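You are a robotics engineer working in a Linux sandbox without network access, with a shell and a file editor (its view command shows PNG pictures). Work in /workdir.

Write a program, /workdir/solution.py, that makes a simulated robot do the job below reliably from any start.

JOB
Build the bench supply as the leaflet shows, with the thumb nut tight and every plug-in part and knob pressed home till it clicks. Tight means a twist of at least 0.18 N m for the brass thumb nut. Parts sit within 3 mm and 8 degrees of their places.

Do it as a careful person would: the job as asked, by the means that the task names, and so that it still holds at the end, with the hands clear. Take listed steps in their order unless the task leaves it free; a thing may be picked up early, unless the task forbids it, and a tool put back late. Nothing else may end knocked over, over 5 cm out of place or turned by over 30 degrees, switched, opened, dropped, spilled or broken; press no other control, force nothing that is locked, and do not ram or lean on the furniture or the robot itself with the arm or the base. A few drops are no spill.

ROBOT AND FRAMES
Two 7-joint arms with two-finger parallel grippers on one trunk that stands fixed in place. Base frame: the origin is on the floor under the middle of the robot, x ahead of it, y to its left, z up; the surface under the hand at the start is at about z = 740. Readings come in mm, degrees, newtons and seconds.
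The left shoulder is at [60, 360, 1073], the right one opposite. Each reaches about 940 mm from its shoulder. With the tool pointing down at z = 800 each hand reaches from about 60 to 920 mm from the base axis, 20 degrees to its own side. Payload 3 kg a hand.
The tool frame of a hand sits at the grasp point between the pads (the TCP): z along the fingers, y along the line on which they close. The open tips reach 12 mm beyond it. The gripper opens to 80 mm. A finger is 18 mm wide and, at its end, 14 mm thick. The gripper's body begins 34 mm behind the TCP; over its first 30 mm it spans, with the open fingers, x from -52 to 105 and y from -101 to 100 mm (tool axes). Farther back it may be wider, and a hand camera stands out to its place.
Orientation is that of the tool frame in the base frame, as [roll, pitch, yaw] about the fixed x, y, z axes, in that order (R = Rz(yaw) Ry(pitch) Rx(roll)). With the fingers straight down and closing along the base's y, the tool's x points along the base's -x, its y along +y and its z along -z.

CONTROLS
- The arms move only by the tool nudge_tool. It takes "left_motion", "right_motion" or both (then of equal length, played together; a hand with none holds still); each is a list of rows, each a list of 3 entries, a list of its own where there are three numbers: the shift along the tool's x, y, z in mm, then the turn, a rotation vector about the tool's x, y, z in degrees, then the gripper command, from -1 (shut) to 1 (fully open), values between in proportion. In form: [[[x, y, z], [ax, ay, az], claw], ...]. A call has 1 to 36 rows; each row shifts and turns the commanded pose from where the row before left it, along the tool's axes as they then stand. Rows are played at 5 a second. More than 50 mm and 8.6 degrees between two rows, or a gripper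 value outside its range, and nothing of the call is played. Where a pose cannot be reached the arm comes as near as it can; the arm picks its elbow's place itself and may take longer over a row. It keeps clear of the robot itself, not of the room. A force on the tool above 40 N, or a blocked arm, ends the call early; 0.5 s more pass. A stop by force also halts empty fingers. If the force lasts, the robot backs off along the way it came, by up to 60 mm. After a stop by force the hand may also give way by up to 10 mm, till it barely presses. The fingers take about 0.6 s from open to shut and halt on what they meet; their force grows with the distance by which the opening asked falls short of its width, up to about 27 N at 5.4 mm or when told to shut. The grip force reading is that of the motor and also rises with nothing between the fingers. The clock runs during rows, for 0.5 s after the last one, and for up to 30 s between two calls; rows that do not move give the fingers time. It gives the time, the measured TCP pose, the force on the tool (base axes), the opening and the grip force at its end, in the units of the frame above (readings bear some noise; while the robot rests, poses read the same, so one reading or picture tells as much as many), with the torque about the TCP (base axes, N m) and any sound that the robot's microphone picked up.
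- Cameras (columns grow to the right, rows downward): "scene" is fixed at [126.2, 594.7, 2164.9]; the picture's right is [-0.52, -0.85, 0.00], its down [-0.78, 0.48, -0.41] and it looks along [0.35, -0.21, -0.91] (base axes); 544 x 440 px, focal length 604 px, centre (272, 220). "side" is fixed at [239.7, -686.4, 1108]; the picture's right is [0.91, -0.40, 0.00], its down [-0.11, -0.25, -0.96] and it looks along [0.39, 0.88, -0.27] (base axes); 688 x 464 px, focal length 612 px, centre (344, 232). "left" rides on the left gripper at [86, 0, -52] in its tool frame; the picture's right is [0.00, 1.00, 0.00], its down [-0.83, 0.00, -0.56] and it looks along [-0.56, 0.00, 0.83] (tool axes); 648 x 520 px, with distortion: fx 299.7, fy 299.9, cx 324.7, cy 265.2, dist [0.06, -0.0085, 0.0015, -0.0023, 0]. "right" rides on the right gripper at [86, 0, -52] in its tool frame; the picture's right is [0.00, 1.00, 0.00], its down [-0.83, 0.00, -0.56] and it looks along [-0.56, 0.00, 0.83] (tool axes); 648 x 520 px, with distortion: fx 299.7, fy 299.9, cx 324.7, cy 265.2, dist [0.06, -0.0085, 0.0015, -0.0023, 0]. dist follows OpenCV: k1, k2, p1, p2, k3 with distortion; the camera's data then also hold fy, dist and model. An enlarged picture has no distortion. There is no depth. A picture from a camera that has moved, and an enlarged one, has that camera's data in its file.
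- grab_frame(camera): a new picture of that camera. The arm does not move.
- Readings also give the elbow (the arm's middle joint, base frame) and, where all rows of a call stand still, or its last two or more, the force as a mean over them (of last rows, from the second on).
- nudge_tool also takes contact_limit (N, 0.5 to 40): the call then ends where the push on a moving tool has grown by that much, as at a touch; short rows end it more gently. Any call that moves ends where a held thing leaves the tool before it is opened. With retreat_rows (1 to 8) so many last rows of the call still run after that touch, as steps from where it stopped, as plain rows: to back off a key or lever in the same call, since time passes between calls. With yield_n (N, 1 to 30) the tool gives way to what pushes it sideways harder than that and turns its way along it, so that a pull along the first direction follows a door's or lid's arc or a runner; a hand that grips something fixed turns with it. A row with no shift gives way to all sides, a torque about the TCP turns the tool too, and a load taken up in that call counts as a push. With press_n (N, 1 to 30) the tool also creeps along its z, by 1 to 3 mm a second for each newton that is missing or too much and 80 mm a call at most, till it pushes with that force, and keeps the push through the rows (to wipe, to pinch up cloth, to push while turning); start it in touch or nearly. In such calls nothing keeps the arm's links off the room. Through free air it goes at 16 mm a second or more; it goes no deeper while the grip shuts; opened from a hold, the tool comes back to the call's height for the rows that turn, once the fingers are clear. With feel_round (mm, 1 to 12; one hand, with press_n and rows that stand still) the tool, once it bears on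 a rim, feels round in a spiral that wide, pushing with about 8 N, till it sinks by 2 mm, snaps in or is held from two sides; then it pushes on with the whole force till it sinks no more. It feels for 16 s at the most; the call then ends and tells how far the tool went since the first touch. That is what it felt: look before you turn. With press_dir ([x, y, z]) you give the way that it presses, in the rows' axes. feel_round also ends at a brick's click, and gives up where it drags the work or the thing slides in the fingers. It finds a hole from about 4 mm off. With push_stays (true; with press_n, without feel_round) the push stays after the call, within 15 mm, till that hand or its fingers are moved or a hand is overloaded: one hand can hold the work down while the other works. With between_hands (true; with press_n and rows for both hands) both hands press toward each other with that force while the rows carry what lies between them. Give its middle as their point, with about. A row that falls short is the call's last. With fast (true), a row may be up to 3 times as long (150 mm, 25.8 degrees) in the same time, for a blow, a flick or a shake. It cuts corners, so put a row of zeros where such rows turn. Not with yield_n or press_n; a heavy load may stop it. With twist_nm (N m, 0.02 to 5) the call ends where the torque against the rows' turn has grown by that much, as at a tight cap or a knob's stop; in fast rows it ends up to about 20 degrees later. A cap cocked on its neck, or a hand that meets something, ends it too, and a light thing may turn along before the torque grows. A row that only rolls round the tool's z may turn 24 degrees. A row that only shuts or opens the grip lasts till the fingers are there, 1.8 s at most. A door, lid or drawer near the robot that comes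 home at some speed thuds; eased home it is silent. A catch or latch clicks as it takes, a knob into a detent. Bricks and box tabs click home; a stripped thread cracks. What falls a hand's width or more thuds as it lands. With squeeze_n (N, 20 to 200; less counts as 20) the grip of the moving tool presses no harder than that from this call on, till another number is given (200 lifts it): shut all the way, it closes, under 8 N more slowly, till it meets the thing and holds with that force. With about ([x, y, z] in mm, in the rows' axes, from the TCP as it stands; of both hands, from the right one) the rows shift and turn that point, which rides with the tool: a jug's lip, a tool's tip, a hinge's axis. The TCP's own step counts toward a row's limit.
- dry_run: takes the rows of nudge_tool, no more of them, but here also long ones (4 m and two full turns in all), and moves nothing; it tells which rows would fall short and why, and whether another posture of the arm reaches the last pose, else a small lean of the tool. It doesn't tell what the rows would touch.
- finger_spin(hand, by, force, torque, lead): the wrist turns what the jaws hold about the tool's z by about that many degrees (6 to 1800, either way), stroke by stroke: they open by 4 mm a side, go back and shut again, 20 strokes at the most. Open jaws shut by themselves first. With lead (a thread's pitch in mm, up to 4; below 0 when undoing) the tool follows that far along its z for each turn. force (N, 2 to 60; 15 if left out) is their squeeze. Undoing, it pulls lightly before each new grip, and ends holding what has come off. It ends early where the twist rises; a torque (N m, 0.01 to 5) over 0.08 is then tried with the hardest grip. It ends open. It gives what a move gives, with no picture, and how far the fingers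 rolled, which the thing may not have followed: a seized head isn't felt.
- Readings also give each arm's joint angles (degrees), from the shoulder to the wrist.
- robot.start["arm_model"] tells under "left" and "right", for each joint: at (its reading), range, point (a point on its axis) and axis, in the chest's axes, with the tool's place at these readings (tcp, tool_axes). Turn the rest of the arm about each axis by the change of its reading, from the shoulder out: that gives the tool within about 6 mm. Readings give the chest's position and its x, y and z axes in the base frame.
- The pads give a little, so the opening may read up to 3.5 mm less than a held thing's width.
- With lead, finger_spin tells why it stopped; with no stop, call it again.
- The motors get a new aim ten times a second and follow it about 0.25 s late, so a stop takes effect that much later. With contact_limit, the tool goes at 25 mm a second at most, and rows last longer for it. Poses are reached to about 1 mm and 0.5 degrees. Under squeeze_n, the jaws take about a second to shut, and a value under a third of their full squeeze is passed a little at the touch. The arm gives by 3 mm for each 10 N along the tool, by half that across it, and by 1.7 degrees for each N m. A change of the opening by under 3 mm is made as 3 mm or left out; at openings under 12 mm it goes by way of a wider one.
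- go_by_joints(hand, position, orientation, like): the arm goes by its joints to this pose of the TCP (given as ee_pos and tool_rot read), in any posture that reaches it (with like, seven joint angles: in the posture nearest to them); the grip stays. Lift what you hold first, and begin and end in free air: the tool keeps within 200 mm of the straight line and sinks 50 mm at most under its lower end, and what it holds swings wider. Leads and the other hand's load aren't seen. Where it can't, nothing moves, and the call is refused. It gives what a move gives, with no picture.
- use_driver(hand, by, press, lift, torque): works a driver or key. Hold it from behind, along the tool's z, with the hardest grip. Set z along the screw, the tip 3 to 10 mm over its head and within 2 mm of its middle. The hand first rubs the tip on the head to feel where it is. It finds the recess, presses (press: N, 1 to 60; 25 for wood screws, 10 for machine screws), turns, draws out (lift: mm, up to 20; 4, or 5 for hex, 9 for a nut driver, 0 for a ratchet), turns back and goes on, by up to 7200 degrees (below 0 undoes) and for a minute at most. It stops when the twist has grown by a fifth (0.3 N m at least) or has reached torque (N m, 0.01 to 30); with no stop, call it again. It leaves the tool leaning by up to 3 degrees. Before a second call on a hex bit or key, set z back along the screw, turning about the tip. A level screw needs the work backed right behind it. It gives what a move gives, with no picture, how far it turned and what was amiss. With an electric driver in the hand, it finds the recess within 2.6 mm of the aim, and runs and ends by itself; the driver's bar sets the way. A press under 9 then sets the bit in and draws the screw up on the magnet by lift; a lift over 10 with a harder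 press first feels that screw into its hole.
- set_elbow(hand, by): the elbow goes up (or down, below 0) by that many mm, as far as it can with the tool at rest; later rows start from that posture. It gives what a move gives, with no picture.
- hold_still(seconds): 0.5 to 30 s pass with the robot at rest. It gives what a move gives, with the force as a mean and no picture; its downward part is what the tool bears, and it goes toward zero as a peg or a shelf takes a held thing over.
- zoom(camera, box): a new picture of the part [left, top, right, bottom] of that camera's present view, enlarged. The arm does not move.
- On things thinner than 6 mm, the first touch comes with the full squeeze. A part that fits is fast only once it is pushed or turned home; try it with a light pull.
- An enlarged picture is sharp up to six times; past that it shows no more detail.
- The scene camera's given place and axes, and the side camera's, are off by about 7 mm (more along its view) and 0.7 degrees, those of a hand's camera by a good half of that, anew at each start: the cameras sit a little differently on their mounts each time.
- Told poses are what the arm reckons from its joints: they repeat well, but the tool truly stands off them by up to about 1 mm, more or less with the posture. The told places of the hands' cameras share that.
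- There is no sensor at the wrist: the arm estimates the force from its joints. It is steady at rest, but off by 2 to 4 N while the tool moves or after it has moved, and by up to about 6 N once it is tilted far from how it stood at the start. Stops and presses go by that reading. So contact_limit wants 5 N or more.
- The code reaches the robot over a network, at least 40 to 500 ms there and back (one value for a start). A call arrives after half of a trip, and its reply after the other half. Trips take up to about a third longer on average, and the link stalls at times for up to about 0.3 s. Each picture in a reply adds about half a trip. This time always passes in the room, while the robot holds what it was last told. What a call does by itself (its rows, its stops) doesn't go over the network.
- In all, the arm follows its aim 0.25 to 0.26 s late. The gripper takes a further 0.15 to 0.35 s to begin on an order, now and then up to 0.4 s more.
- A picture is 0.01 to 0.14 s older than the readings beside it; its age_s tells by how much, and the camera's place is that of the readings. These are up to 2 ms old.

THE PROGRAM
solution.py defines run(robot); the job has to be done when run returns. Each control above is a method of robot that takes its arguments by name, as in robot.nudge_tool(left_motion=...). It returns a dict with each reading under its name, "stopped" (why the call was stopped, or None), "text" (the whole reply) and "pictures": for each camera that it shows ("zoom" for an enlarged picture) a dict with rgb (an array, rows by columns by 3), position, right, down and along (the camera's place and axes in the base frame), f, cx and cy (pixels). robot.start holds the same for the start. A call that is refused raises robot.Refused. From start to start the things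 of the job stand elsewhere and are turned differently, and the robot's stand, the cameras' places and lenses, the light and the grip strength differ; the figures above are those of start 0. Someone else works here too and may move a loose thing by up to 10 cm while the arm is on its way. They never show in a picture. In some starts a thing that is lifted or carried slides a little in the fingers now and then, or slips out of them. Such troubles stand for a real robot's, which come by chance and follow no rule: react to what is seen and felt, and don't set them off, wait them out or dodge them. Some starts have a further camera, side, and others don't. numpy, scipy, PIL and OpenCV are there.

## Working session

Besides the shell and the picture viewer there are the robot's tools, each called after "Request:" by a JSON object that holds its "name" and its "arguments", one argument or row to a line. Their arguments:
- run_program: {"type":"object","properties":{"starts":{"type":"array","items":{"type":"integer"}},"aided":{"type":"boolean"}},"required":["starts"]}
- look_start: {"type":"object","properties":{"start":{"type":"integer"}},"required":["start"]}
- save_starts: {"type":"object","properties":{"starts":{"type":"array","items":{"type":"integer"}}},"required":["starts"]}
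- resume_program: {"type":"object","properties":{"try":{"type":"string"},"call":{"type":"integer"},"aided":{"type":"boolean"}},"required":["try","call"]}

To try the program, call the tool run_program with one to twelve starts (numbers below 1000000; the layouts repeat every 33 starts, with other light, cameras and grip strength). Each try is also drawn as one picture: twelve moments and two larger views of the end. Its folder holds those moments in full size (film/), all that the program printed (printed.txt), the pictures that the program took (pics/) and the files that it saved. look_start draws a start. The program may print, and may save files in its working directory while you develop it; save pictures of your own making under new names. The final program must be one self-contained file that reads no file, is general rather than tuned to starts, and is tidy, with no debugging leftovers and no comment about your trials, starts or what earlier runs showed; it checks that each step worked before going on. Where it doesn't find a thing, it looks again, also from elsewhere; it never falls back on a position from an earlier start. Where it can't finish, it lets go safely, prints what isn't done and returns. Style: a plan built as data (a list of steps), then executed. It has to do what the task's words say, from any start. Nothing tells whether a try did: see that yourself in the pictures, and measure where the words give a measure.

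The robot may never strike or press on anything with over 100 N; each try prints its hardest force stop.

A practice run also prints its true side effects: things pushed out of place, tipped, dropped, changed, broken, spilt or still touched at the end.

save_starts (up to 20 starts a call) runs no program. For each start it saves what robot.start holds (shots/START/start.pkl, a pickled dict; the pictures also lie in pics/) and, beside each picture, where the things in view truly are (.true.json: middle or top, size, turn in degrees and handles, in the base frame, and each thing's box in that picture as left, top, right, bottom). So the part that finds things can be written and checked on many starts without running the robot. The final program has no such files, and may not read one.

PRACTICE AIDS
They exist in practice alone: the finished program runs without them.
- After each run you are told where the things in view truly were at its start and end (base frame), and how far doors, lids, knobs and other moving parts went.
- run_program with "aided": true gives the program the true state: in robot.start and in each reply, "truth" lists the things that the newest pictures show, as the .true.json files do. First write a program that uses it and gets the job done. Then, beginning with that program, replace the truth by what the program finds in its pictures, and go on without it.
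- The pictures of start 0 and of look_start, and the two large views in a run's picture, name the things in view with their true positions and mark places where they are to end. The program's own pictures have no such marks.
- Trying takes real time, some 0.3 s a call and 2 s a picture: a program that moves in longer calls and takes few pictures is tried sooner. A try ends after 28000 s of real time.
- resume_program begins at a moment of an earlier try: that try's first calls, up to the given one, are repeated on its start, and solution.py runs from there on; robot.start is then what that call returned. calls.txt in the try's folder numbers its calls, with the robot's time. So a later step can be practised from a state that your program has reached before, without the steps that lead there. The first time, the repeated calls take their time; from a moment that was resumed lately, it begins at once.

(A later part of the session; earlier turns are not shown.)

```bash
cd /workdir && cat src/k_look.py
```

```text
# ---------------------------------------------------------------- keeping track of things

SURVEY = {'left': [(-200, 0), (-200, 220), (-200, 400), (0, 400), (0, 250), (0, 30)],
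          'right': [(-200, -430), (-200, -200), (-30, -250), (-30, -430)]}


def settled(kind, views, pose, ground):
    """A part's pose, laid flat if it all but lies flat on level ground."""
    if kind is RING and pose[2, 2] < 0:
        pose = pose @ turn(X, 180)
    ups = [sign * pose[:3, k] for k in range(3) for sign in (-1, 1)]
    if kind.round:
        ups = [pose[:3, 2], -pose[:3, 2], unit(Z - pose[2, 2] * pose[:3, 2])]
    up = max(ups, key=lambda up: up[2])
    flat = ground.drop(kind, np.array([frame((swing(up, Z) @ pose)[:3, :3], pose[:3, 3])]))[0]
    if angle(up, Z) > 8 or abs(flat[2, 3] - pose[2, 3]) > 3 or np.ptp(ground.under(carry(flat, 0.6 * kind.rim))) > 1:
        return pose
    return refine(kind.shape, views, flat, (2, 2, 0.3, 0.3, 0.3, 4), (1.5, 1, 0.7))[0]


class Lookout:
    """Keeps what is known of the bench true to what the hands' cameras show."""

    def __init__(self, bench, left, right):
        self.bench, self.left, self.right, self.mirages = bench, left, right, []

    def overlook(self, arm, x, y, height=345):
        """A whole picture from high above a place."""
        pose = pointing(0, 15)
        pose[:3, 3] = [x, y, self.bench.table + height] - carry(pose, arm.camera.mount[:3, 3])
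        arm.travel(pose)
        return arm.look()

    def sight_hand(self, arm):
        """Pictures of a hand's fingers, which give its camera's place roughly."""
        views = []
        for opening in (60, 14):
            arm.open(opening)
            views.append(arm.look(arm.pose[:3, 3], 40))
            views[-1].unhide()
        sight_fingers(views)
        return views

    def calibrate(self, arm, finger_views, yaws):
        """Fits a hand's camera to pictures of the board from all round."""
        bench, views = self.bench, []
        for yaw in yaws:
            pose = arm.vantage(bench.board[:3, 3], 290, 34, [yaw, yaw - 15, yaw + 15])
            if pose is not None:
                arm.travel(pose)
                views.append(bench.mask(arm.look(bench.board[:3, 3], 175), fittings=False))
        board, support = calibrate(finger_views, views, bench.board)
        if support < 0.55:
            raise Trouble(f'the {arm.side} camera does not make out the board')
        return board

    def set_up(self):
        """Finds the board, the mat and the leaflet, calibrates both cameras and finds the parts."""
        bench, left, right = self.bench, self.left, self.right
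        right.park()
        views = [self.overlook(left, 440, y) for y in (480, 270, 60)]
        left.camera.tint = views[1].bench_tint()
        fingers = self.sight_hand(left)
        bench.board, support = find_board(views, bench.table + 28)
        if support < 0.4:
            raise Trouble('the board is not in sight')
        bench.board = self.calibrate(left, fingers, (0, 80, 170, -80))
        for view in views:
            bench.mask(view).hide(BOARD.solids[:2], bench.board, 2)
        bench.mat = find_mat(views, bench.board)[0]
        left.park()
        right.camera.tint = self.overlook(right, 440, -100).bench_tint()
        self.calibrate(right, self.sight_hand(right), (10, 50, 90, 130))
        views = self.survey()
        for view in views:
            view.hide(BOARD.solids[:2], bench.board, 2)
        bench.mat = find_mat(views, bench.board)[0]
        leaflet, support = find_leaflet(views, bench.mat)
        bench.leaflet = leaflet if support > 0.35 else bench.mat @ LEAFLET_ON_MAT
        self.identify(views)

    def survey(self, offset=(0, 0), height=345):
        """Pictures of the whole bench."""
        views = []
        for arm in (self.right, self.left):
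            arm.other.park()
            for spot in SURVEY[arm.side]:
                with suppress(Trouble):
                    views.append(self.overlook(arm, *(self.bench.mat[:2, 3] + spot + offset), height))
        return views

    def identify(self, views, corners=None, on_board=False):
        """Looks through pictures for the parts whose places are not known; last, if asked, on the board."""
        bench = self.bench
        if corners is None:
            corners = bench.mat[:2, 3] - [370, 590], bench.mat[:2, 3] + [290, 570]
        for hidden, least in (([BOARD.solids[:2]], 0.65), ([], 0)) if on_board else (([BOARD.solids[:2]], 0),):
            lost = [part for part in bench.parts if part.pose is None and part not in (self.left.load, self.right.load)]
            for view in views:
                bench.mask(view).keep(TABLE_TOP, bench.mat)
                for solids in hidden:
                    view.hide(solids, bench.board)
            for sighting in find_parts([part.kind for part in lost], views, corners, bench.ground(), self.mirages):
                if sighting.worth > least:
                    next(part for part in lost if part.kind is sighting.kind and part.pose is None).pose = sighting.pose

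    def search_near(self, point):
        """Looks round a place for parts that are lost."""
        arm = self.nearest(point)
        arm.other.park()
        views = []
        for aside in (-35, 35):
            pose = arm.vantage(point, 290, 15, arm.bearing(point) + np.array([aside, 0, -aside]))
            if pose is not None:
                arm.travel(pose)
                views.append(arm.look(point, 190))
        self.identify(views, (point[:2] - 170, point[:2] + 170), on_board=True)

    def doubt(self, part):
        """Looks for a part anew; a sighting that has misled more than once is not trusted again."""
        point, part.pose = part.pose[:3, 3], None
        self.mirages += [(part.kind, point)] * (part.setbacks > 0)
        self.search_near(point)

    def nearest(self, point):
        return min((self.left, self.right), key=lambda arm: np.linalg.norm(point - arm.linkage.points[0]))

    def examine(self, part, views):
        """Fits a loose part to the last of some close pictures, and to all if it has not moved.

        Gives the pictures that still hold."""
        bench, point = self.bench, part.pose[:3, 3]
        views, ground = [bench.mask(view, part, point) for view in views], bench.ground()
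        sighting = search_part(part.kind, views[-1:], point, ground, part.pose)
        moved = np.linalg.norm(sighting.pose[:3, 3] - point) > 5
        lenient = part.setbacks > 1 and ground.under(point) < bench.board[2, 3] - 1
        if sighting.firmness < (1.15 if moved else 0.75 if lenient else 0.92):
            self.doubt(part)
            raise Trouble(f'the {part.kind.name} is not where it was seen')
        if moved or len(views) == 1:
            views = views[-1:]
        else:
            sighting = search_part(part.kind, views, point, ground, sighting.pose)
        part.pose = settled(part.kind, views, sighting.pose, ground)
        return views

    def inspect(self, arm, part, yaw):
        """A close picture of a loose part, from aside of a given heading."""
        point = part.pose[:3, 3]
        for distance in (170, 250):
            pose = arm.vantage(point, distance, 25, [*(yaw + np.array([60, -60, 30, -30, 0])), arm.bearing(point)])
            if pose is not None:
                arm.travel(pose)
                return [arm.look(point, part.kind.radius + 30)]
        return []

    def gauge(self, arm, spread, view=None):
        """Measures how a hand holds its part, and looks more widely if it has slid."""
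        kind, guess = arm.load.kind, arm.pose @ arm.hold
        views = [self.bench.mask(view or arm.look(guess[:3, 3], kind.radius + 15), at=guess[:3, 3])]
        sighting = search_held(kind, views, guess, arm.pose, spread)
        if sighting.support < 0.85:
            wider = search_held(kind, views, guess, arm.pose, (6, 1, 6, 8, 25, 8))
            sighting = wider if wider.support > sighting.support + 0.08 else sighting
        arm.hold, arm.unsure = inverse(arm.pose) @ sighting.pose, sighting.support < 0.6
        if arm.unsure:
            raise Trouble('it is not in the fingers as it should be')

    def check_board(self, view):
        """Fits the board to a close picture of the left hand; looks for it anew if it has moved."""
        pose, support = refine(BOARD, [self.past_load(view)], self.bench.board, (2, 2, 1.5, 0.3, 0.3, 0.6),
                               (2.5, 1.5, 0.9, 0.6, 0.4))
        if support < 0.6:
            self.find_board_again()
            raise Trouble('the board has moved')
        self.bench.move_board(pose)

    def past_load(self, view):
        """A picture of the left hand, masked for a look at the board."""
        self.bench.mask(view, fittings=False)
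        if self.left.load:
            view.hide(self.left.load.kind.shape.solids, view.tool @ self.left.hold, 1.5)
        return view

    def find_board_again(self):
        bench = self.bench
        self.left.rise(60)
        view = self.overlook(self.left, *(bench.board[:2, 3] - [130, 0]))
        view.unhide()
        pose, support = find_board([view], bench.board[2, 3])
        if support > 0.4:
            bench.move_board(pose)
            bench.move_board(refine(BOARD, [self.past_load(view)], pose, (3, 3, 0.5, 0.2, 0.2, 1))[0])

    def is_home(self, part, seat):
        """Whether a picture of the left hand shows a part at its seat. Notes where it is."""
        view = self.bench.mask(self.left.look(seat[:3, 3], part.kind.radius + 20), part, seat[:3, 3])
        part.pose, support = refine(part.kind.shape, [view], seat, (1, 1, 2, 2, 2, 2), (2.5, 1.5, 1, 0.7))
        return support > 0.5 and gap(part.pose, seat)[0] < 2.5 and angle(part.pose[:3, 2], Z) < 7
```

```bash
cd /workdir && cat src/f_find.py src/e_view.py
```

```text
# ---------------------------------------------------------------- finding things

def sight_fingers(views):
    """Shifts the mount of a camera till the pads show where they are in its pictures."""
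    camera, pads = views[0].camera, [Shape(finger_solids(view.opening)[:2], 1, 2) for view in views]
    offsets = itertools.product(np.arange(-12, 13, 1.5), np.arange(-12, 13, 1.5), np.arange(-16, 17, 2))
    facing = frame(camera.mount[:3, :3] @ turn(X, -15)[:3, :3])

    def merit(shifts):
        return sum(likeness(shape, [view], view.tool @ shifts)[0] for view, shape in zip(views, pads))

    def fitted(moved):
        step, support = fit_edges(list(zip(views, pads)), lambda by: [inverse(camera.mount) @ moved @ shift(by)] * len(pads),
                                  (2, 2, 2), (1, 0.6, 0.4))
        return support, moved @ shift(step)

    shifts, _ = climb(merit, [shift(carry(facing, offset)) for offset in offsets], [0.6, 0.6, 0.6, 0, 0, 0], keep=24,
                      apart=lambda pose, others: distances(pose, others).min() > 2.9)
    support, moved = max(map(fitted, shifts), key=lambda fit: fit[0])
    camera.mount = inverse(moved) @ camera.mount
    return support


def align(shape, views, pose, spread, doubt, reaches=(2.5, 1.5, 0.9, 0.6)):
    """A flat-lying shape's pose, searched for within spread (mm) of a guess, and its support."""
    steps = np.linspace(-spread, spread, int(spread / 1.2) * 2 + 1)
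    seeds = [shift(x, y, 0) @ pose for x in steps for y in steps]
    turns = np.degrees(spread / shape.size.max()) / 3
    poses, _ = climb(lambda poses: likeness(shape, views, poses)[0], seeds,
                     [1.5, 1.5, min(doubt[2], 1.5), 0, 0, turns], keep=8,
                     apart=lambda pose, others: distances(pose, others).min() > 2.5)
    return max((refine(shape, views, pose, doubt, reaches) for pose in poses[:3]), key=lambda fit: fit[1])


def distances(pose, others):
    return np.linalg.norm(others[:, :3, 3] - pose[:3, 3], axis=1)


def calibrate(finger_views, board_views, board):
    """Fits a camera's mount and the board's pose to pictures of the fingers and of the board."""
    camera = board_views[0].camera
    pairs = [(view, Shape(finger_solids(view.opening), 0.4, 20)) for view in finger_views]
    found = [inverse(camera.mount)] * len(pairs)
    for view in board_views:
        pose, support = align(BOARD, [view], board, 8, (4, 4, 4, 0.5, 0.5, 1))
        if support > 0.6:
            pairs.append((view, BOARD))
            found.append(inverse(view.pose) @ pose)
    if len(pairs) < len(finger_views) + 2:
        return board, 0.0

    def seen_with(values):
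        tool_seen, moved = inverse(camera.mount) @ nudged(values[:6]), board @ nudged(values[6:])
        return [tool_seen @ inverse(view.tool) @ moved if shape is BOARD else tool_seen for view, shape in pairs]

    def misses(values):
        rows = [values / doubt]
        for (view, shape), seen, alone in zip(pairs, seen_with(values), found):
            points = shape.edge[::25]
            pixels = view.pixels(carry(alone, points))
            rows.append((view.pixels(carry(seen, points)) - pixels)[view.shows(pixels)].ravel())
        return np.concatenate(rows)

    doubt = np.array([1, 1, 1, 1, 1, 1, 6, 6, 6, 0.02, 0.02, 2])
    rough = least_squares(misses, np.zeros(12), loss='soft_l1').x
    rest, support = fit_edges(pairs, lambda values: seen_with(rough + values), doubt, (1.2, 0.8, 0.5))
    camera.mount = inverse(nudged((rough + rest)[:6])) @ camera.mount
    return board @ nudged((rough + rest)[6:]), support


def spots_of(shape, views, corners, heights, count):
    """Places between two corners of the bench that have the colours of a shape, at any of some heights."""
    x, y = np.meshgrid(*(np.arange(low, high, 3.0) for low, high in zip(*corners)))
    shares = np.bincount(shape.paint, minlength=len(PAINTS)) / len(shape.paint)
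    paints = np.flatnonzero(shares[:len(PAINTS)] > 0.15)
    layers = [view.evidence[..., paints].max(2).clip(0).astype(np.float32) for view in views]
    width, best, spots = np.median(shape.size) / 3, 0, []
    for height in heights:
        points, total, weight = np.dstack([x, y, 0 * x + height]), 0, 0.3
        for view, layer in zip(views, layers):
            pixels = view.project(points)
            shown = view.shows(pixels)
            total = total + shown * cv2.remap(layer, pixels.astype(np.float32), None, cv2.INTER_LINEAR)
            weight = weight + shown
        score = cv2.GaussianBlur(total / weight / 127, (0, 0), width / 3)
        best = np.maximum(best, (score - 0.8 * cv2.GaussianBlur(score, (0, 0), width * 1.2)) * (weight > 1))
    while len(spots) < count and best.max() > 0.04:
        spots.append(np.array([x.flat[best.argmax()], y.flat[best.argmax()], heights[0]]))
        best[np.hypot(x - spots[-1][0], y - spots[-1][1]) < 2.2 * width] = 0
    return spots


def best_views(views, point, count):
    """The pictures that show most of the surroundings of a point, and that largest."""
    around = point + 20 * DIRECTIONS[::8]

    def worth(view):
        ahead = carry(inverse(view.pose), point)
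        return view.shows(view.project(around)).mean() ** 2 * view.lens[0, 0] / np.linalg.norm(ahead)
    return [view for view in sorted(views, key=worth, reverse=True)[:count] if worth(view) > 0.15]


def find_board(views, height):
    """The board's pose and its support, without a guess."""
    for spot in spots_of(BOARD, views, ((250, -400), (1000, 900)), [height], 1):
        shown = best_views(views, spot, 1) or views[:1]
        steps = np.arange(-48, 49, 8)
        seeds = [shift(spot + [x, y, 0]) @ turn(Z, yaw) for yaw in range(0, 360, 6) for x in steps for y in steps]
        poses, _ = climb(lambda poses: likeness(BOARD, shown, poses)[0], seeds, [5, 5, 1, 0, 0, 2], keep=24)
        return max((align(BOARD, shown, pose @ turn(Z, half), 9, (4, 4, 4, 0.5, 0.5, 2))
                    for pose in poses[:2] for half in (0, 180)), key=lambda fit: fit[1])
    return None, 0.0


def find_mat(views, board):
    """The pose of the mat that the board lies on, and its support."""
    seeds = [shift(board[:3, 3] + [x, y, -16]) for x in np.arange(-130, 131, 3) for y in np.arange(-250, 251, 4)]
    poses, _ = climb(lambda poses: likeness(MAT, views, poses)[0], seeds, [3, 3, 0, 0, 0, 1.5], keep=20)
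    return refine(MAT, views, poses[0], (4, 4, 0.01, 0.01, 0.01, 1), (4, 2.5, 1.5, 1))


def find_leaflet(views, mat):
    """The pose of the leaflet that leans behind the mat, and its support."""
    seeds = [mat @ shift(x, y, 0) @ LEAFLET_ON_MAT for x in np.arange(-50, 51, 4) for y in np.arange(-150, 151, 5)]
    poses, _ = climb(lambda poses: likeness(LEAFLET, views, poses)[0], seeds, [4, 4, 0, 0, 0, 3], keep=20)
    return refine(LEAFLET, views, poses[0], (5, 5, 1, 0.5, 1, 2), (4, 2.5, 1.5))


class Ground:
    """The heights that loose parts can rest on."""
    CORNER, CELL = np.array([100, -700]), 2.0

    def __init__(self, table, things):
        self.heights = np.full((900, 550), table, np.float32)
        outlines = [carry(pose, solid.corners) for solids, pose in things for solid in solids]
        for points in sorted(outlines, key=lambda points: points[:, 2].max()):
            cells = np.int32(16 * (points[:, :2] - self.CORNER) / self.CELL)
            cv2.fillConvexPoly(self.heights, cv2.convexHull(cells), float(points[:, 2].max()), shift=4)
        self.heights = cv2.erode(self.heights, np.ones((2, 2), np.uint8))

    def under(self, points):
        cells = np.clip((points[..., :2] - self.CORNER) / self.CELL + 0.5, 0, [549, 899]).astype(int)
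        return self.heights[cells[..., 1], cells[..., 0]]

    def drop(self, kind, poses):
        """The poses raised or lowered till the part touches."""
        points = kind.rim @ poses[:, :3, :3].transpose(0, 2, 1) + poses[:, None, :3, 3]
        poses = poses.copy()
        poses[:, 2, 3] += (self.under(points) - points[..., 2]).max(1)
        return poses


RESTS = [np.eye(4), turn(X, 90), turn(Y, 90), turn(X, 180)]


@dataclass
class Sighting:
    kind: Kind
    pose: np.ndarray
    quality: float
    support: float

    @property
    def worth(self):
        """How sure it is from afar, where colour tells most."""
        return self.quality + 0.3 * self.support

    @property
    def firmness(self):
        """How sure it is from close by, where edges tell most."""
        return self.support + 0.5 * self.quality


def search_part(kind, views, spot, ground, guess=None):
    """The likeliest pose of a part that rests near a spot."""
    random = np.random.default_rng(1)
    steps = np.array([-1, 0, 1]) * kind.radius / 4
    seeds = np.array([shift(spot + [x, y, 0]) @ turn(Z, yaw) @ rest
                      for rest in RESTS for yaw in range(0, 360, 15) for x in steps for y in steps])
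    seeds = np.vstack([seeds, jittered(seeds, [3, 3, 0, 16, 16, 5], random)])
    if guess is not None:
        seeds = np.vstack([seeds, [guess], jittered(np.array([guess] * 200), [1.5, 1.5, 0, 4, 4, 4], random)])

    coarse = [view.reduced(spot) for view in views]

    def merit(poses):
        quality, area = likeness(kind.shape, coarse, poses)
        askew = np.sqrt(1 - np.minimum(abs(poses[:, 2, 2:] if kind.round else poses[:, 2, :3]), 1) ** 2)
        askew = np.minimum(askew.min(1), abs(poses[:, 2, 2])) if kind.round else askew.min(1)
        unusual = 0.15 * np.minimum(askew, 0.3) + 0.08 * (poses[:, 2, 2] < -0.7)
        return quality * (area / kind.radius ** 2) ** 0.3 - unusual

    def apart(pose, others):
        alike = others[:, :3, 2] @ pose[:3, 2] > 0.95
        if not kind.round:
            alike &= abs(others[:, :3, 0] @ pose[:3, 0]) > 0.95
        return not (alike & (distances(pose, others) < kind.radius / 3)).any()

    poses, scores = climb(merit, seeds, [2.5, 2.5, 0, 8, 8, 8], 10, lambda poses: ground.drop(kind, poses), apart=apart)
    fits = [refine(kind.shape, views, pose, (2, 2, 1.5, 5, 5, 5), (1.8, 1.2, 0.8, 0.6))
            for pose in poses[:3][scores[:3] > scores[0] - 0.06]]
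    if guess is not None:
        fits.append(refine(kind.shape, views, guess, (3, 3, 2, 5, 5, 5), (3, 1.8, 1.2, 0.8, 0.6)))
    poses, supports = (np.array(column) for column in zip(*fits))
    scores = merit(poses) + 0.3 * supports
    best = (scores if guess is None else scores + supports - np.minimum(distances(guess, poses), 10) / 70).argmax()
    return Sighting(kind, poses[best], likeness(kind.shape, coarse, poses)[0][best], supports[best])


def search_held(kind, views, guess, tool, spread):
    """The likeliest pose of a part in the fingers; spread is along and about the tool's axes."""
    spread = np.array(spread, float)
    coarse = [view.reduced(guess[:3, 3]) for view in views]
    seeds = np.vstack([[guess], jittered(np.array([guess] * 1500), spread, np.random.default_rng(2), tool)])

    def merit(poses):
        shifts = (poses[:, :3, 3] - guess[:3, 3]) @ tool[:3, :3]
        turns = Rotation.from_matrix(poses[:, :3, :3] @ guess[:3, :3].T).as_rotvec(degrees=True) @ tool[:3, :3]
        return likeness(kind.shape, coarse, poses)[0] - 0.012 * ((np.c_[shifts, turns] / spread) ** 2).sum(1)

    poses, _ = climb(merit, seeds, spread / 3, 8, axes=tool)
    fits = [refine(kind.shape, views, pose, spread / 2, (1.5, 1, 0.7, 0.5), tool) for pose in (guess, *poses[:2])]
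    poses, supports = (np.array(column) for column in zip(*fits))
    best = (merit(poses) + 1.5 * supports).argmax()
    return Sighting(kind, poses[best], likeness(kind.shape, coarse, poses)[0][best], supports[best])


def overlap(kind, pose, other, other_pose):
    """Whether two parts would have to lie in one another."""
    if np.linalg.norm(pose[:3, 3] - other_pose[:3, 3]) > kind.radius + other.radius:
        return False
    return any((abs(carry(inverse(there) @ here, 0.6 * a.rim)) < b.shape.size / 2).all(1).mean() > 0.1
               for a, here, b, there in ((kind, pose, other, other_pose), (other, other_pose, kind, pose)))


def find_parts(kinds, views, corners, ground, mirages):
    """Sightings of as many of the wanted parts as the pictures show, but for known mirages."""
    sightings = []
    for kind in sorted(dict.fromkeys(kinds), key=lambda kind: -list(PAINTS.values())[kind.shape.main_paint].contrast):
        wanted, found = kinds.count(kind), []
        heights = ground.heights.min() + np.array([18, 10 + kind.height])
        for spot in spots_of(kind.shape, views, corners, heights, 24):
            shown = best_views(views, spot, 3)
            if not shown or any(s.worth > 0.85 and np.linalg.norm((s.pose[:3, 3] - spot)[:2]) < 0.6 * s.kind.radius
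                                for s in sightings if s.kind.shape.main_paint != kind.shape.main_paint):
                continue
            sighting = search_part(kind, shown, spot, ground)
            if sighting.worth > 0.9 or not any(
                    other is kind and np.linalg.norm(point - sighting.pose[:3, 3]) < 15 for other, point in mirages):
                found.append(sighting)
            alike = sum(other.shape.main_paint == kind.shape.main_paint for other in kinds)
            if len(found) >= (alike + 2 if sum(s.worth > 0.7 for s in found) >= wanted else alike + 9):
                break
        sightings += found
    taken = []
    for sighting in sorted(sightings, key=lambda sighting: -sighting.worth):
        if (sighting.quality > 0.2 and sum(s.kind is sighting.kind for s in taken) < kinds.count(sighting.kind)
                and not any(overlap(sighting.kind, sighting.pose, s.kind, s.pose) for s in taken)):
            taken.append(sighting)
    return taken


# ---------------------------------------------------------------- pictures

@dataclass
class Camera:
    """A hand's camera: its pose in the tool's frame, and the tint of the bench in its pictures."""
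    mount: np.ndarray
    tint: np.ndarray = None


class View:
    """An undistorted picture, with a mask of the pixels that may be used."""

    def __init__(self, picture, camera, tool, opening):
        self.camera, self.tool, self.opening, self.rgb = camera, tool, opening, picture['rgb']
        self.lens = np.array([[picture['f'], 0, picture['cx']], [0, picture['f'], picture['cy']], [0, 0, 1]])
        self.size = np.array(self.rgb.shape[1::-1])
        self.free = np.zeros(self.rgb.shape[:2], np.uint8)
        self.unhide()

    @property
    def pose(self):
        return self.tool @ self.camera.mount

    def pixels(self, points):
        """Where points that are given in the camera's frame show."""
        points = points @ self.lens.T
        return points[..., :2] / np.maximum(points[..., 2:], 5)

    def project(self, points):
        return self.pixels(carry(inverse(self.pose), points))

    def shows(self, pixels):
        column, row = np.moveaxis(np.clip(pixels + 0.5, 0, self.size - 1).astype(int), -1, 0)
        return self.free[row, column] > 0

    def unhide(self):
        self.free[3:-3, 3:-3] = 1

    def hide(self, solids, pose, margin=1.0):
        """Masks where solids show, and a margin (mm) round them."""
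        for solid in solids:
            points = carry(inverse(self.pose) @ pose, solid.corners)
            if points[:, 2].max() > 10:
                outline = cv2.convexHull(self.pixels(points).astype(np.int32))
                width = 2 * margin * self.lens[0, 0] / max(points[:, 2].mean(), 40)
                cv2.fillConvexPoly(self.free, outline, 0)
                cv2.polylines(self.free, [outline], True, 0, int(width) + 3)

    def keep(self, solid, pose):
        """Masks all but where the top of a solid shows."""
        low, high = solid.corners.min(0), solid.corners.max(0)
        column, row = np.meshgrid(*map(np.arange, self.size))
        seen = inverse(pose) @ self.pose
        rays = np.dstack([column, row, np.ones_like(row)]) @ (seen[:3, :3] @ np.linalg.inv(self.lens)).T
        hits = seen[:2, 3] + rays[..., :2] * (high[2] - seen[2, 3]) / np.minimum(rays[..., 2:], -1e-6)
        self.free &= ((low[:2] < hits) & (hits < high[:2])).all(2)

    def bench_tint(self):
        """The colour cast, for a picture that shows mostly bench."""
        rgb = cv2.GaussianBlur(self.rgb.astype(np.float32), (0, 0), 0.7) + 4
        return np.median((rgb / rgb[..., 1:2])[self.free > 0], axis=0) / [0.82, 1, 1.2]

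    def reduced(self, point):
        """The picture at no more than a pixel and a half to the mm at a point."""
        factor = int(self.lens[0, 0] / np.linalg.norm(point - self.pose[:3, 3]) / 1.5 + 1)
        if factor == 1:
            return self
        width, height = self.size // factor
        rgb, free = (cv2.resize(image[:height * factor, :width * factor], (width, height),
                                interpolation=cv2.INTER_AREA) for image in (self.rgb, self.free))
        cx, cy = (self.lens[:2, 2] + 0.5) / factor - 0.5
        view = View(dict(rgb=rgb, f=self.lens[0, 0] / factor, cx=cx, cy=cy), self.camera, self.tool, self.opening)
        view.free &= free
        return view

    @cached_property
    def tones(self):
        return cv2.GaussianBlur(np.sqrt(self.rgb / np.float32(255)), (0, 0), 0.8)

    @cached_property
    def strokes(self):
        """How plainly an edge runs through each pixel: cosine and sine of twice its normal's angle."""
        across, down = (cv2.Sobel(self.tones, cv2.CV_32F, *order, scale=1 / 8) for order in ((1, 0), (0, 1)))
        xx, yy, xy = (across ** 2).sum(2), (down ** 2).sum(2), (across * down).sum(2)
        strokes = np.dstack([xx - yy, 2 * xy]) / (xx + yy + 0.012 ** 2)[..., None]
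        return (127 * cv2.GaussianBlur(strokes, (0, 0), 1.0)).astype(np.int8)

    @cached_property
    def evidence(self):
        """For each pixel and paint, how far the pixel speaks for it or against it."""
        rgb = cv2.GaussianBlur(self.rgb.astype(np.float32), (0, 0), 0.7) + 4
        hue, saturation, light = cv2.split(cv2.cvtColor(rgb / np.float32(self.camera.tint), cv2.COLOR_RGB2HSV))
        hue = (hue + 60) % 360 - 60

        def within(values, limits, softness):
            return (np.minimum(values - limits[0], limits[1] - values) / softness + 0.5).clip(0, 1)

        def tinted(paint):
            return within(hue, paint.hue, 8) * within(saturation, paint.saturation, 0.1)

        bench = tinted(BENCH) > 0.5
        light /= np.median(light[bench] if bench.mean() > 0.08 else light) / 1.15
        bench = tinted(BENCH) * within(light, BENCH.light, 0.2)
        layers = []
        for name, paint in PAINTS.items():
            alike = tinted(paint) * within(light, paint.light, 0.3)
            if name == 'black':
                alike = np.maximum(alike, 0.8 * within(light, (-1, 0.45), 0.2))
            layers.append(127 * (alike - (1 - alike) * (0.6 + bench * (paint.contrast - 0.6))))
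        return np.dstack([layer.astype(np.int8) for layer in layers + [0 * hue]])

    def judge(self, shape, poses):
        """For each pose of a shape: sums of colour and edge evidence, their counts, and its area."""
        seen = (inverse(self.pose) @ poses).astype(np.float32)
        eyes = -np.einsum('nij,ni->nj', seen[:, :3, :3], seen[:, :3, 3]) - shape.middle
        numbers, aspect = np.unique((eyes @ DIRECTIONS.T).argmax(1), return_inverse=True)
        edges, faces, halos, areas = (np.array(column) for column in zip(*map(shape.aspect, numbers)))
        lens = self.lens.astype(np.float32) @ seen[:, :3]

        def locate(points):
            spots = lens[:, :, :3] @ points.transpose(0, 2, 1) + lens[:, :, 3:]
            spots = spots[:, :2] / np.maximum(spots[:, 2:], 5)
            column, row = (np.clip(spots[:, k] + 0.5, 0, self.size[k] - 1).astype(np.int32) for k in (0, 1))
            index = row * self.size[0] + column
            return spots, index, self.free.ravel()[index].astype(np.float32)

        chosen = faces[aspect]
        _, index, painted = locate(shape.face[chosen])
        colour = self.evidence.ravel()[index * self.evidence.shape[2] + shape.paint[chosen]] * painted
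        _, index, around = locate(halos[aspect])
        spill = self.evidence.ravel()[index * self.evidence.shape[2] + shape.main_paint].clip(0) * around
        chosen = edges[aspect]
        spots, index, outlined = locate(shape.edge[chosen])
        run = lens[:, :, :3] @ shape.along[chosen].transpose(0, 2, 1)
        x, y = (run[:, k] - spots[:, k] * run[:, 2] for k in (0, 1))
        strokes = self.strokes.reshape(-1, 2)[index]
        edge = (strokes[..., 0] * (y * y - x * x) - strokes[..., 1] * (2 * x * y)) / (x * x + y * y + 1e-3)
        return np.array([(colour.mean(1) - 1.2 * spill.mean(1)) / 127, (edge * outlined).mean(1) / 127,
                         painted.mean(1), outlined.mean(1), areas[aspect]])

    def match(self, shape, seen, reach):
        """Looks for a shape's edges within reach (mm) of where they should show.

        Gives the edge samples, the pixels found for them, the normals there in mm a pixel, and
        how many samples were looked for."""
        shown, _ = shape.edges_from(inverse(seen)[:3, 3], lambda points: self.shows(self.pixels(carry(seen, points))))
        points = shape.edge[shown]
        if not len(points):
            return points, np.zeros((0, 2)), np.zeros((0, 2)), 0
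        ahead = carry(seen, points)
        pixels = self.pixels(ahead)
        along = unit(self.pixels(carry(seen, points + 0.1 * shape.along[shown])) - pixels)
        normal = along[:, ::-1] * [-1, 1]
        grain = ahead[:, 2:] / self.lens[0, 0]
        span = np.maximum(reach / grain, 1.6)
        steps = np.arange(-span.max() - 1, span.max() + 1.5, 0.5)
        profile = 0
        for aside in (-1.5, 0, 1.5):
            line = ((pixels + aside * along)[:, None] + steps[:, None] * normal[:, None]).astype(np.float32)
            profile += cv2.remap(self.tones, line, None, cv2.INTER_LINEAR, borderMode=cv2.BORDER_REPLICATE) / 3
        slope = np.linalg.norm(profile[:, 2:] - profile[:, :-2], axis=2)
        before, here, after, steps = slope[:, :-2], slope[:, 1:-1], slope[:, 2:], steps[2:-2]
        appeal = np.minimum(here, 0.06) * (here > before) * (here >= after) * (here > 0.012)
        appeal *= np.exp(-0.5 * (steps / (0.6 * span)) ** 2) * (abs(steps) <= span)
        best = np.arange(len(points)), appeal.argmax(1)
        before, here, after = before[best], here[best], after[best]
        offset = steps[best[1]] + 0.25 * (before - after) / np.minimum(before - 2 * here + after, -1e-9)
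        pixels = pixels + normal * offset[:, None]
        found = (appeal[best] > 0) & self.shows(pixels)
        return points[found], pixels[found], (normal * grain)[found], len(points)


def fit_edges(pairs, seen_with, doubt, reaches):
    """Finds the unknowns that lay the edges of shapes onto those of pictures.

    pairs are (view, shape); seen_with(unknowns) gives each shape's pose in its camera's frame;
    doubt is how far each unknown may lie from zero. Also gives the share of edges that fit."""
    doubt = np.asarray(doubt, float)
    unknowns, support = np.zeros(len(doubt)), 0.0
    for reach in reaches:
        matches = [view.match(shape, seen, reach) for (view, shape), seen in zip(pairs, seen_with(unknowns))]

        def misses(values):
            return np.concatenate([((view.pixels(carry(seen, points)) - pixels) * normals).sum(1)
                                   for (view, _), seen, (points, pixels, normals, _)
                                   in zip(pairs, seen_with(values), matches)])
        miss = misses(unknowns)
        if len(miss) < 12:
            return unknowns, 0.0
        slopes = np.transpose([misses(unknowns + step) - miss for step in np.eye(len(doubt)) * 0.01]) / 0.01
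        grain = np.concatenate([np.linalg.norm(normals, axis=1) for _, _, normals, _ in matches])
        step = np.zeros(len(doubt))
        for _ in range(6):
            weight = 3 / (1 + ((miss + slopes @ step) / (0.25 * reach + 0.3 * grain)) ** 2)
            step = -np.linalg.solve(slopes.T * weight @ slopes + np.diag(doubt ** -2),
                                    slopes.T * weight @ miss + unknowns / doubt ** 2)
        unknowns = unknowns + step
        support = (abs(miss + slopes @ step) < 0.25 + 0.6 * grain).sum() / sum(match[3] for match in matches)
    return unknowns, support


def refine(shape, views, pose, doubt=(4, 4, 4, 8, 8, 8), reaches=(2.5, 1.5, 0.9, 0.6), axes=None):
    """A shape's pose, fitted to its edges; doubt is along and about the axes of a given frame."""
    pivot = frame(None if axes is None else axes[:3, :3], pose[:3, 3])
    eyes, rest = [inverse(view.pose) @ pivot for view in views], inverse(pivot) @ pose
    step, support = fit_edges([(view, shape) for view in views],
                              lambda step: [eye @ nudged(step) @ rest for eye in eyes], doubt, reaches)
    return pivot @ nudged(step) @ rest, support


def likeness(shape, views, poses):
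    """How well the pictures bear out each pose, from -1 to 1, and the area that this rests on."""
    colour, edge, painted, outlined, area = sum(view.judge(shape, poses) for view in views)
    return (colour / (painted + 0.15) + edge / (outlined + 0.15)) / 2, area / len(views)


def jittered(poses, spread, random, axes=None):
    """Poses shifted and turned at random about their own origins, along the axes of a frame."""
    axes = np.eye(3) if axes is None else axes[:3, :3]
    steps = random.normal(size=(len(poses), 6)) * spread
    moved = poses.copy()
    moved[:, :3, :3] = Rotation.from_rotvec(steps[:, 3:] @ axes.T, degrees=True).as_matrix() @ poses[:, :3, :3]
    moved[:, :3, 3] += steps[:, :3] @ axes.T
    return moved


def climb(merit, seeds, spread, keep=10, settle=None, axes=None, apart=None):
    """Improves the best unlike ones of many poses by random trials; gives them, the best first."""
    random = np.random.default_rng(0)
    settle = settle or (lambda poses: poses)
    seeds = settle(np.array(seeds))
    scores = np.concatenate([merit(seeds[k:k + 2000]) for k in range(0, len(seeds), 2000)])
    chosen = []
    for index in np.argsort(-scores)[:600]:
        if len(chosen) < keep and not (apart and chosen and not apart(seeds[index], seeds[chosen])):
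            chosen.append(index)
    poses, scores = seeds[chosen], scores[chosen]
    for scale in (1, 1, 0.7, 0.7, 0.5, 0.4, 0.3, 0.2, 0.15):
        used = random.random((len(poses) * 30, 6)) < 0.6
        trials = settle(jittered(np.repeat(poses, 30, axis=0), scale * used * spread, random, axes))
        trial_scores = merit(trials).reshape(len(poses), 30)
        best = trial_scores.argmax(1)
        better = trial_scores.max(1) > scores
        poses[better] = trials.reshape(-1, 30, 4, 4)[better, best[better]]
        scores = np.maximum(scores, trial_scores.max(1))
    order = np.argsort(-scores)
    return poses[order], scores[order]
```

```bash
cd /workdir && cat src/i_plan.py
```

```text
# ---------------------------------------------------------------- planning

SLACK, HOVER = 6.0, 45.0
STAGE = np.array([410, 60])
HAND_OVER_COST, PUT_DOWN_COST, DETOUR_COST = 1.5, 5.0, 8.5


@dataclass(eq=False)
class Grasp:
    """The tool's pose in a part's frame.

    entry names the end or side that the fingers come from; doubt is how far off (mm) the pose may be."""
    kind: Kind
    pose: np.ndarray
    width: float
    cost: float = 0.0
    entry: str = 'other'
    doubt: float = 1.2

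    @cached_property
    def boxes(self):
        return hand_boxes(self.width - 1, self.width + SLACK)

    @cached_property
    def possible(self):
        own, boxes = Obstacles(self.kind.shape.surface), hand_boxes(self.width + 1.6, self.width + SLACK)
        return self.width < 70 and own.room(self.pose @ shift(0, 0, 2), boxes, 1) > 0.4


@cache
def grasps_of(kind):
    """The grasps of a kind of part, but for those that its symmetry repeats."""
    entries = []
    for direction, width, breadth, low, high in kind.grips:
        face, half = turn(Z, direction - 90) @ shift(0, 0, (low + high) / 2), (high - low) / 2
        entries += [('top', face @ turn(Y, 180), width, half, breadth), ('bottom', face, width, half, breadth),
                    ('side', face @ turn(Y, 90), width, breadth, half)]
    if kind.rests_on(RESTS[0]) and kind.height > 15.5 and kind is not RING:
        x, y = kind.shape.size[:2] / 2 * (0.75 if kind.round else 1)
        entries += [('other', turn(X, 90), kind.height, y, x), ('other', turn(X, 90) @ turn(Y, 90), kind.height, x, y)]
    grasps = []
    for entry, facing, width, deep, wide in entries:
        offsets = {0}
        if entry == 'side':
            offsets |= {wide - k for k in (-3, -1.5, 0, 2, 4, 7) if k < wide} | {min(0, 7 - wide)}
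        stances = list(itertools.product(sorted(offsets), (0, 15, -15, 30, -30, 45, -45)))
        if entry == 'top' and 9 <= wide <= 14:
            stances += [(offset, 0) for offset in (-9, -4, 4, 9)]
        for (offset, lean), overlap, flip in itertools.product(stances, (6, 7, 8, 10, 12, 14, 17, 20), (0, 180)):
            across = min(offset + 9, wide) - max(offset - 9, -wide)
            pivot = min(overlap / 2, deep)
            pose = (facing @ shift(offset, 0, pivot - deep) @ turn(Y, lean) @ turn(Z, flip)
                    @ shift(0, 0, overlap - pivot - TIP))
            cost = (0.1 * abs(min(17, 2 * deep + 7) - overlap) + 0.25 * max(0, 9 - overlap)
                    + 0.12 * max(0, min(13, 2 * wide) - across) + (abs(lean) / 15) ** 1.5 * 0.4
                    + 0.1 * abs(offset) * (entry == 'top'))
            grasps.append(Grasp(kind, pose, width, cost, entry))
    return sorted(grasps, key=lambda grasp: grasp.cost)


def grasp_held(arm):
    """The grasp in which an arm holds its part."""
    kind, pose = arm.load.kind, inverse(arm.hold)
    across = carry(arm.hold, kind.shape.surface)
    across = across[(abs(across[:, 0]) < 9) & (across[:, 2] < TIP), 1]
    square = abs(pose[2, 1]) < 0.09 and (kind.round or abs(pose[:2, 1]).max() > 0.996)
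    entry = 'other' if not square else 'top' if pose[2, 2] < -0.68 else 'bottom' if pose[2, 2] > 0.68 else 'side'
    return Grasp(kind, pose, np.ptp(across) if len(across) else arm.opening, 0, entry, 0)


SLANTS = [(pointing(yaw, lean) @ turn(X, roll), abs(lean) / 30 + abs(roll) / 20)
          for yaw in range(0, 360, 10) for lean in (0, 12, -12, 24, -20, 36, 46) for roll in (0, 12, -12)]


def askew_grasps(kind, pose, facing, cost, ground):
    """The grasps of a lying part with the tool turned a given way, in which both pads get a firm hold."""
    facing, points = frame(facing[:3, :3], pose[:3, 3]), carry(pose, kind.shape.surface)
    x, y, z = carry(inverse(facing), points).T
    low = pose[2, 3] + 2 if kind.round and abs(pose[2, 2]) < 0.7 else points[:, 2].max() - 4
    along = abs(facing[:3, 1] @ pose[:3, :3])
    askew = np.degrees(np.arccos(min(1, max(along[2], np.hypot(*along[:2])) if kind.round else along.max())))
    for offset in np.linspace(-0.54, 0.54, 7) * kind.radius:
        between = abs(x - offset) < 10
        tool = facing @ shift(offset, (y[between].max() + y[between].min()) / 2, -TIP)
        tips = fingertips(tool, np.ptp(y[between]))
        deepest = min((tips[:, 2] - ground.under(tips) - 1.5).min() / -tool[2, 2], z.min() + 24)
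        for less in (0, 2, 4, 6):
            held = between & (z < deepest - less + 1.5)
            firm = held & (z < deepest - less - 0.5) & (abs(x - offset) < 8.5)
            if not firm.any() or np.ptp(y[held]) < 0.8 * kind.shape.size.min():
                continue
            width, middle = np.ptp(y[held]), (y[held].max() + y[held].min()) / 2
            tool = facing @ shift(offset, middle, deepest - less - TIP)
            touched = [points[firm & (side * (y - middle) > width / 2 - 2.5)] for side in (-1, 1)]
            corner = on_fingertips(tool, (0, 0, 0))[2, 3]
            if all((side[:, 2] < low).any() and side[:, 2].max() > tool[2, 3] - corner + 2.5 for side in touched):
                off = np.linalg.norm(sum(side[:, :2].mean(0) for side in touched) / 2 - pose[:2, 3])
                yield Grasp(kind, inverse(pose) @ tool, width, cost + askew / 15 + off / 5 + less / 8, 'askew')


@dataclass
class Choice:
    """A possible move: its cost, the tool's pose, and the grasp and arm that it uses.

    giver is the other hand's pose in a hand-over, and by the way that a dragged part goes."""
    cost: float
    tool: np.ndarray
    grasp: Grasp = None
    arm: Arm = None
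    giver: np.ndarray = None
    by: np.ndarray = None


def cheapest(choices):
    return min(filter(None, choices), key=lambda choice: choice.cost, default=None)


class Planner:
    """Chooses how one part gets from where it is to its seat, among given obstacles."""

    def __init__(self, left, right, step, seat, obstacles):
        self.left, self.right, self.step, self.kind = left, right, step, step.kind
        self.seat, self.obstacles, self.round_seat = seat, obstacles, obstacles.near(seat[:3, 3], 170)
        self.strains, self.fits, self.offers, self.meetings = {}, {}, {}, {}

    def strain(self, arm, tool):
        """The cost of an arm's postures at a pose and on the way in; infinite if out of reach."""
        key = arm.side, (tool[:3, :3] * 20).round().astype(int).tobytes(), (tool[:3, 3] // 12).tobytes()
        if key not in self.strains:
            joints = arm.linkage.solve(tool)
            before = None if joints is None else arm.linkage.solve(tool @ shift(0, 0, -HOVER), joints)
            strain = np.inf if before is None else max(map(arm.linkage.strain, (joints, before)))
            self.strains[key] = 2 * strain if strain < 1.1 else np.inf
        return self.strains[key]

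    def fit(self, grasp):
        """The left hand's best pose for putting the part home in a grasp."""
        if grasp not in self.fits:
            best = None
            if grasp.entry == 'top' and angle(grasp.pose[:3, 2], -Z) < self.step.most_lean:
                tools = self.seat @ self.kind.turns @ grasp.pose
                for tool in sorted(tools, key=lambda tool: tool[0, 0] + 0.3 * tool[1, 0]):
                    room = self.round_seat.room(tool, grasp.boxes)
                    cost = 0.25 * max(0, 5 - room) + 0.1 * (1 + tool[0, 0])
                    if room > 0.3 + grasp.doubt and (best is None or cost < best.cost):
                        best = cheapest([best, Choice(cost + self.strain(self.left, tool), tool, grasp)])
            self.fits[grasp] = best if best and best.cost < np.inf else None
        return self.fits[grasp]

    def meeting(self, giving, taking):
        """The cost and the part's pose of the best place for two grasps to meet."""
        between = inverse(giving.pose) @ taking
        key = (between[:3, :3] * 8).round().astype(int).tobytes()
        if key not in self.meetings:
            level = swing(giving.pose[:3, 2] - taking[:3, 2], Y)
            poses = [shift(400, 40, self.left.bench.table + height) @ turn(Z, yaw) @ turn(Y, roll) @ level
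                     for height in (80, 120, 170) for yaw in (0, -20, 20) for roll in range(0, 360, 15)]
            costs = [2 + (pose @ giving.pose)[2, 2] + (pose @ taking)[2, 2] + pose[2, 3] / 400 - 2.7 for pose in poses]
            found = []
            for cost, pose in sorted(zip(costs, poses), key=lambda pair: pair[0])[:90]:
                if cost < min((c for c, _ in found), default=3) and all(
                        self.obstacles.room(pose @ tool, giving.boxes, 15) >= 15 for tool in (giving.pose, taking)):
                    cost += self.strain(self.right, pose @ giving.pose)
                    cost += self.strain(self.left, pose @ taking) if cost < np.inf else 0
                    found += [(cost, pose @ giving.pose)] if cost < 5 else []
            self.meetings[key] = min(found, key=lambda pair: pair[0], default=None)
        return self.meetings[key]

    def offer(self, giving):
        """The best way for the left hand to take the part from above out of the right one."""
        if giving not in self.offers:
            best, options = None, []
            if giving.entry in ('side', 'bottom'):
                spin = turn(Z, np.degrees(np.arctan2(giving.pose[1, 1], giving.pose[0, 1])))
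                turns = spin @ self.kind.turns[::6] if self.kind.round else self.kind.turns
                tops = [grasp for grasp in grasps_of(self.kind)
                        if grasp.entry == 'top' and grasp.possible and grasp.pose[2, 2] < -0.8]
                for _, group in itertools.groupby(sorted(tops, key=lambda top: top.width), lambda top: top.width):
                    group = [(top, way @ top.pose) for top in group for way in turns]
                    rooms = room_between(giving.pose, giving.boxes, np.array([pose for _, pose in group]), group[0][0].boxes)
                    options += [(top.cost + 0.2 * max(0, 4 - room) + 0.8 * (abs(pose[:3, 1] @ giving.pose[:3, 1]) < 0.5),
                                 top, pose) for (top, pose), room in zip(group, rooms) if room > 0.8 + giving.doubt]
            for cost, top, pose in sorted(options, key=lambda option: option[0]):
                if best and cost >= best.cost:
                    break
                fit = self.fit(top)
                cost += fit.cost if fit else PUT_DOWN_COST if self.kind.rests_on(RESTS[0]) else np.inf
                meeting = cost < (best.cost if best else np.inf) and self.meeting(giving, pose)
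                if meeting:
                    best = cheapest([best, Choice(cost + max(meeting[0], 0), meeting[1] @ inverse(giving.pose) @ pose,
                                                  Grasp(self.kind, pose, top.width, 0, 'top'), self.left, meeting[1])])
            self.offers[giving] = best
        return self.offers[giving]

    def onward(self, arm, grasp):
        """The cost of getting the part home from an arm's grasp."""
        if arm is self.left and self.fit(grasp):
            return self.fit(grasp).cost
        if arm is self.right and self.offer(grasp):
            return HAND_OVER_COST + self.offer(grasp).cost
        return DETOUR_COST

    def cost_of_taking(self, arm, grasp, tool, ground, near):
        """What a grasp of a loose part costs for want of room and reach; infinite if it can't be done."""
        tips = fingertips(tool, grasp.width)
        if (tips[:, 2] - ground.under(tips)).min() < 1.2 or not grasp.possible:
            return np.inf
        room = near.room(tool, grasp.boxes, 4)
        if room < 1.2:
            return np.inf
        return 0.2 * (4 - room) + self.strain(arm, tool) + 0.3 * (gap(arm.pose, tool)[1] > 10)

    def pick(self, pose, ground, limit=np.inf):
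        """The best way to take the part squarely from a pose, if one costs less than limit."""
        grasps, near = grasps_of(self.kind), self.obstacles.near(pose[:3, 3], 190)
        if self.kind.round:
            x, y = pose[2 if abs(pose[2, 2]) < 0.995 else 0, :2]
            pose = pose @ turn(Z, np.degrees(np.arctan2(-x, y)))
        tools = (pose @ self.kind.turns)[:, None] @ np.array([grasp.pose for grasp in grasps])
        options, best = [], None
        for way, number in zip(*np.nonzero((tools[..., 2, 2] < -0.55) & (abs(tools[..., 2, 1]) < 0.5))):
            grasp, tool = grasps[number], tools[way, number]
            cost = grasp.cost + 1.5 * (1 + tool[2, 2])
            options += [(cost + DETOUR_COST * (grasp.entry != 'top'), cost, self.left, grasp, tool),
                        (cost + (HAND_OVER_COST if grasp.entry in ('side', 'bottom') else DETOUR_COST),
                         cost, self.right, grasp, tool)]
        for bound, cost, arm, grasp, tool in sorted(options, key=lambda option: option[0]):
            if bound >= limit:
                break
            cost += self.cost_of_taking(arm, grasp, tool, ground, near)
            if cost < limit and cost + self.onward(arm, grasp) < limit:
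                limit = cost + self.onward(arm, grasp)
                best = Choice(limit, tool, grasp, arm)
        return best

    def snatch(self, kind, pose, ground):
        """The best way to lift a part out of a tight place, with the jaws askew to it if need be."""
        near, best = self.obstacles.near(pose[:3, 3], 190), None
        options = [grasp for facing, cost in SLANTS for grasp in askew_grasps(kind, pose, facing, cost, ground)]
        for grasp in sorted(options, key=lambda grasp: grasp.cost):
            if best and grasp.cost >= best.cost:
                break
            for arm in (self.left, self.right):
                cost = grasp.cost + self.cost_of_taking(arm, grasp, pose @ grasp.pose, ground, near)
                best = cheapest([best, Choice(cost, pose @ grasp.pose, grasp, arm)]) if cost < np.inf else best
        return best

    def drag(self, kind, pose, ground):
        """The best way to slide a part toward an opener place, with shut fingertips on its top."""
        near, boxes, points = self.obstacles.near(pose[:3, 3], 260), hand_boxes(0, 0), carry(pose, kind.shape.surface)
        middle, foot = pose[:3, 3], points[:, 2].min()
        top = np.r_[middle[:2], points[np.linalg.norm((points - middle)[:, :2], axis=1) < 7, 2].max()]
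        solid, tall = (KDTree(near.points[near.points[:, 2] > height, :2]) for height in (foot + 3, top[2] + 30))

        def openness(by):
            reach = min(np.linalg.norm((middle + by - arm.linkage.points[0])[:2]) for arm in (self.left, self.right))
            far, close = (things.query((middle + by)[:2])[0] for things in (tall, solid))
            return min(far, 120) + min(close, kind.radius + 25) - 0.7 * max(0, reach - 760)

        def slides(by):
            return ground.under(middle + by + 10 * unit(by)) > foot - 3 and all(
                solid.query((points[::4] + share * by)[:, :2])[0].min() > 2 for share in (0.3, 0.65, 1))

        def clear(arm, tool):
            return near.room(tool, boxes, 3) > 1.5 and self.strain(arm, tool) < np.inf

        ways = [carry(turn(Z, yaw), length * X) for length in (20, 35, 55) for yaw in range(0, 360, 15)]
        tools = [on_fingertips(facing, top) for facing, _ in sorted(SLANTS, key=lambda slant: slant[1])]
        starts = [(arm, tool) for tool in tools for arm in (self.left, self.right) if clear(arm, tool)]
        for by in sorted(filter(slides, ways), key=openness, reverse=True):
            for arm, tool in starts:
                if clear(arm, shift(by / 2) @ tool) and clear(arm, shift(by) @ tool):
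                    return Choice(0, tool, arm=arm, by=by)
        return None

    def free_spots(self, ground):
        """Flat spots that both arms reach, the roomiest first."""
        front = self.left.bench.mat[0, 3] - 255
        spots = np.array([(x, y, 0) for x in np.arange(front, 620, 15) for y in range(-140, 220, 15)], float)
        spots[:, 2] = ground.under(spots)
        spots = spots[np.ptp(ground.under(spots[:, None] + 55 * DIRECTIONS), axis=1) < 1]
        tall = self.obstacles.points[self.obstacles.points[:, 2] > self.left.bench.table + 13][::5]
        room = np.array([np.linalg.norm(tall[:, :2] - spot[:2], axis=1).min() for spot in spots])
        worth = np.minimum(room, 130) - 0.15 * np.linalg.norm(spots[:, :2] - STAGE, axis=1)
        while len(spots):
            spot = spots[worth.argmax()]
            yield spot
            apart = np.linalg.norm(spots - spot, axis=1) > 70
            spots, worth = spots[apart], worth[apart]

    def let_go(self, arm, ground):
        """A tool's pose with the fingertips on a free spot, in which the held part hangs as it lay."""
        level = swing(carry(DOWN, arm.up), Z) @ DOWN
        for spot in itertools.islice(self.free_spots(ground), 4):
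            tools = [on_fingertips(turn(Z, yaw) @ tilt, spot + 2 * Z)
                     for tilt in (level, DOWN) for yaw in (0, 45, -45, 90, -90, 180)]
            for tool in tools:
                if self.obstacles.room(shift(0, 0, 6) @ tool, hand_boxes(0, 80)) > 5 and self.strain(arm, tool) < 1.5:
                    return tool
        raise Trouble('there is no room to set it down')

    def put_down(self, arm, grasp, ground):
        """Where to put the part down so that the rest of its way is easiest."""
        best = None
        spin = np.eye(4)
        if self.kind.round:
            across = grasp.pose[:3, 1] if abs(grasp.pose[2, 1]) < 0.7 else grasp.pose[:3, 0]
            spin = turn(Z, -np.degrees(np.arctan2(across[1], across[0])))
        rests = [rest @ spin @ way for rest in RESTS if self.kind.rests_on(rest) for way in (np.eye(4), turn(Z, 180))]
        for spot in itertools.islice(self.free_spots(ground), 4):
            for rest, yaw in itertools.product(rests, range(0, 360, 30)):
                pose = ground.drop(self.kind, np.array([shift(spot) @ turn(Z, yaw) @ rest]))[0]
                tool = pose @ grasp.pose
                roll = np.degrees(np.arcsin(tool[2, 1]))
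                if tool[2, 2] > -0.6 or abs(roll) > 45:
                    continue
                hanging = tool @ turn(X, roll * (abs(roll) > 5)) @ inverse(grasp.pose)
                tool = shift(0, 0, 0.8) @ ground.drop(self.kind, np.array([hanging]))[0] @ grasp.pose
                tool[2, 3] += max(0, 1.2 - self.obstacles.room(tool, grasp.boxes))
                if self.obstacles.room(tool, grasp.boxes) < 1:
                    continue
                cost = abs(roll) / 10 + (tool @ inverse(grasp.pose) - pose)[2, 3] / 3 + self.strain(arm, tool)
                limit = best.cost - cost - 0.2 if best else 30
                if cost < np.inf and limit > 0:
                    again = self.pick(pose, ground, min(limit, DETOUR_COST))
                    best = cheapest([best, Choice(cost + (again.cost if again else 20), tool, grasp, arm)])
            if best and best.cost < 12:
                break
        return best
```

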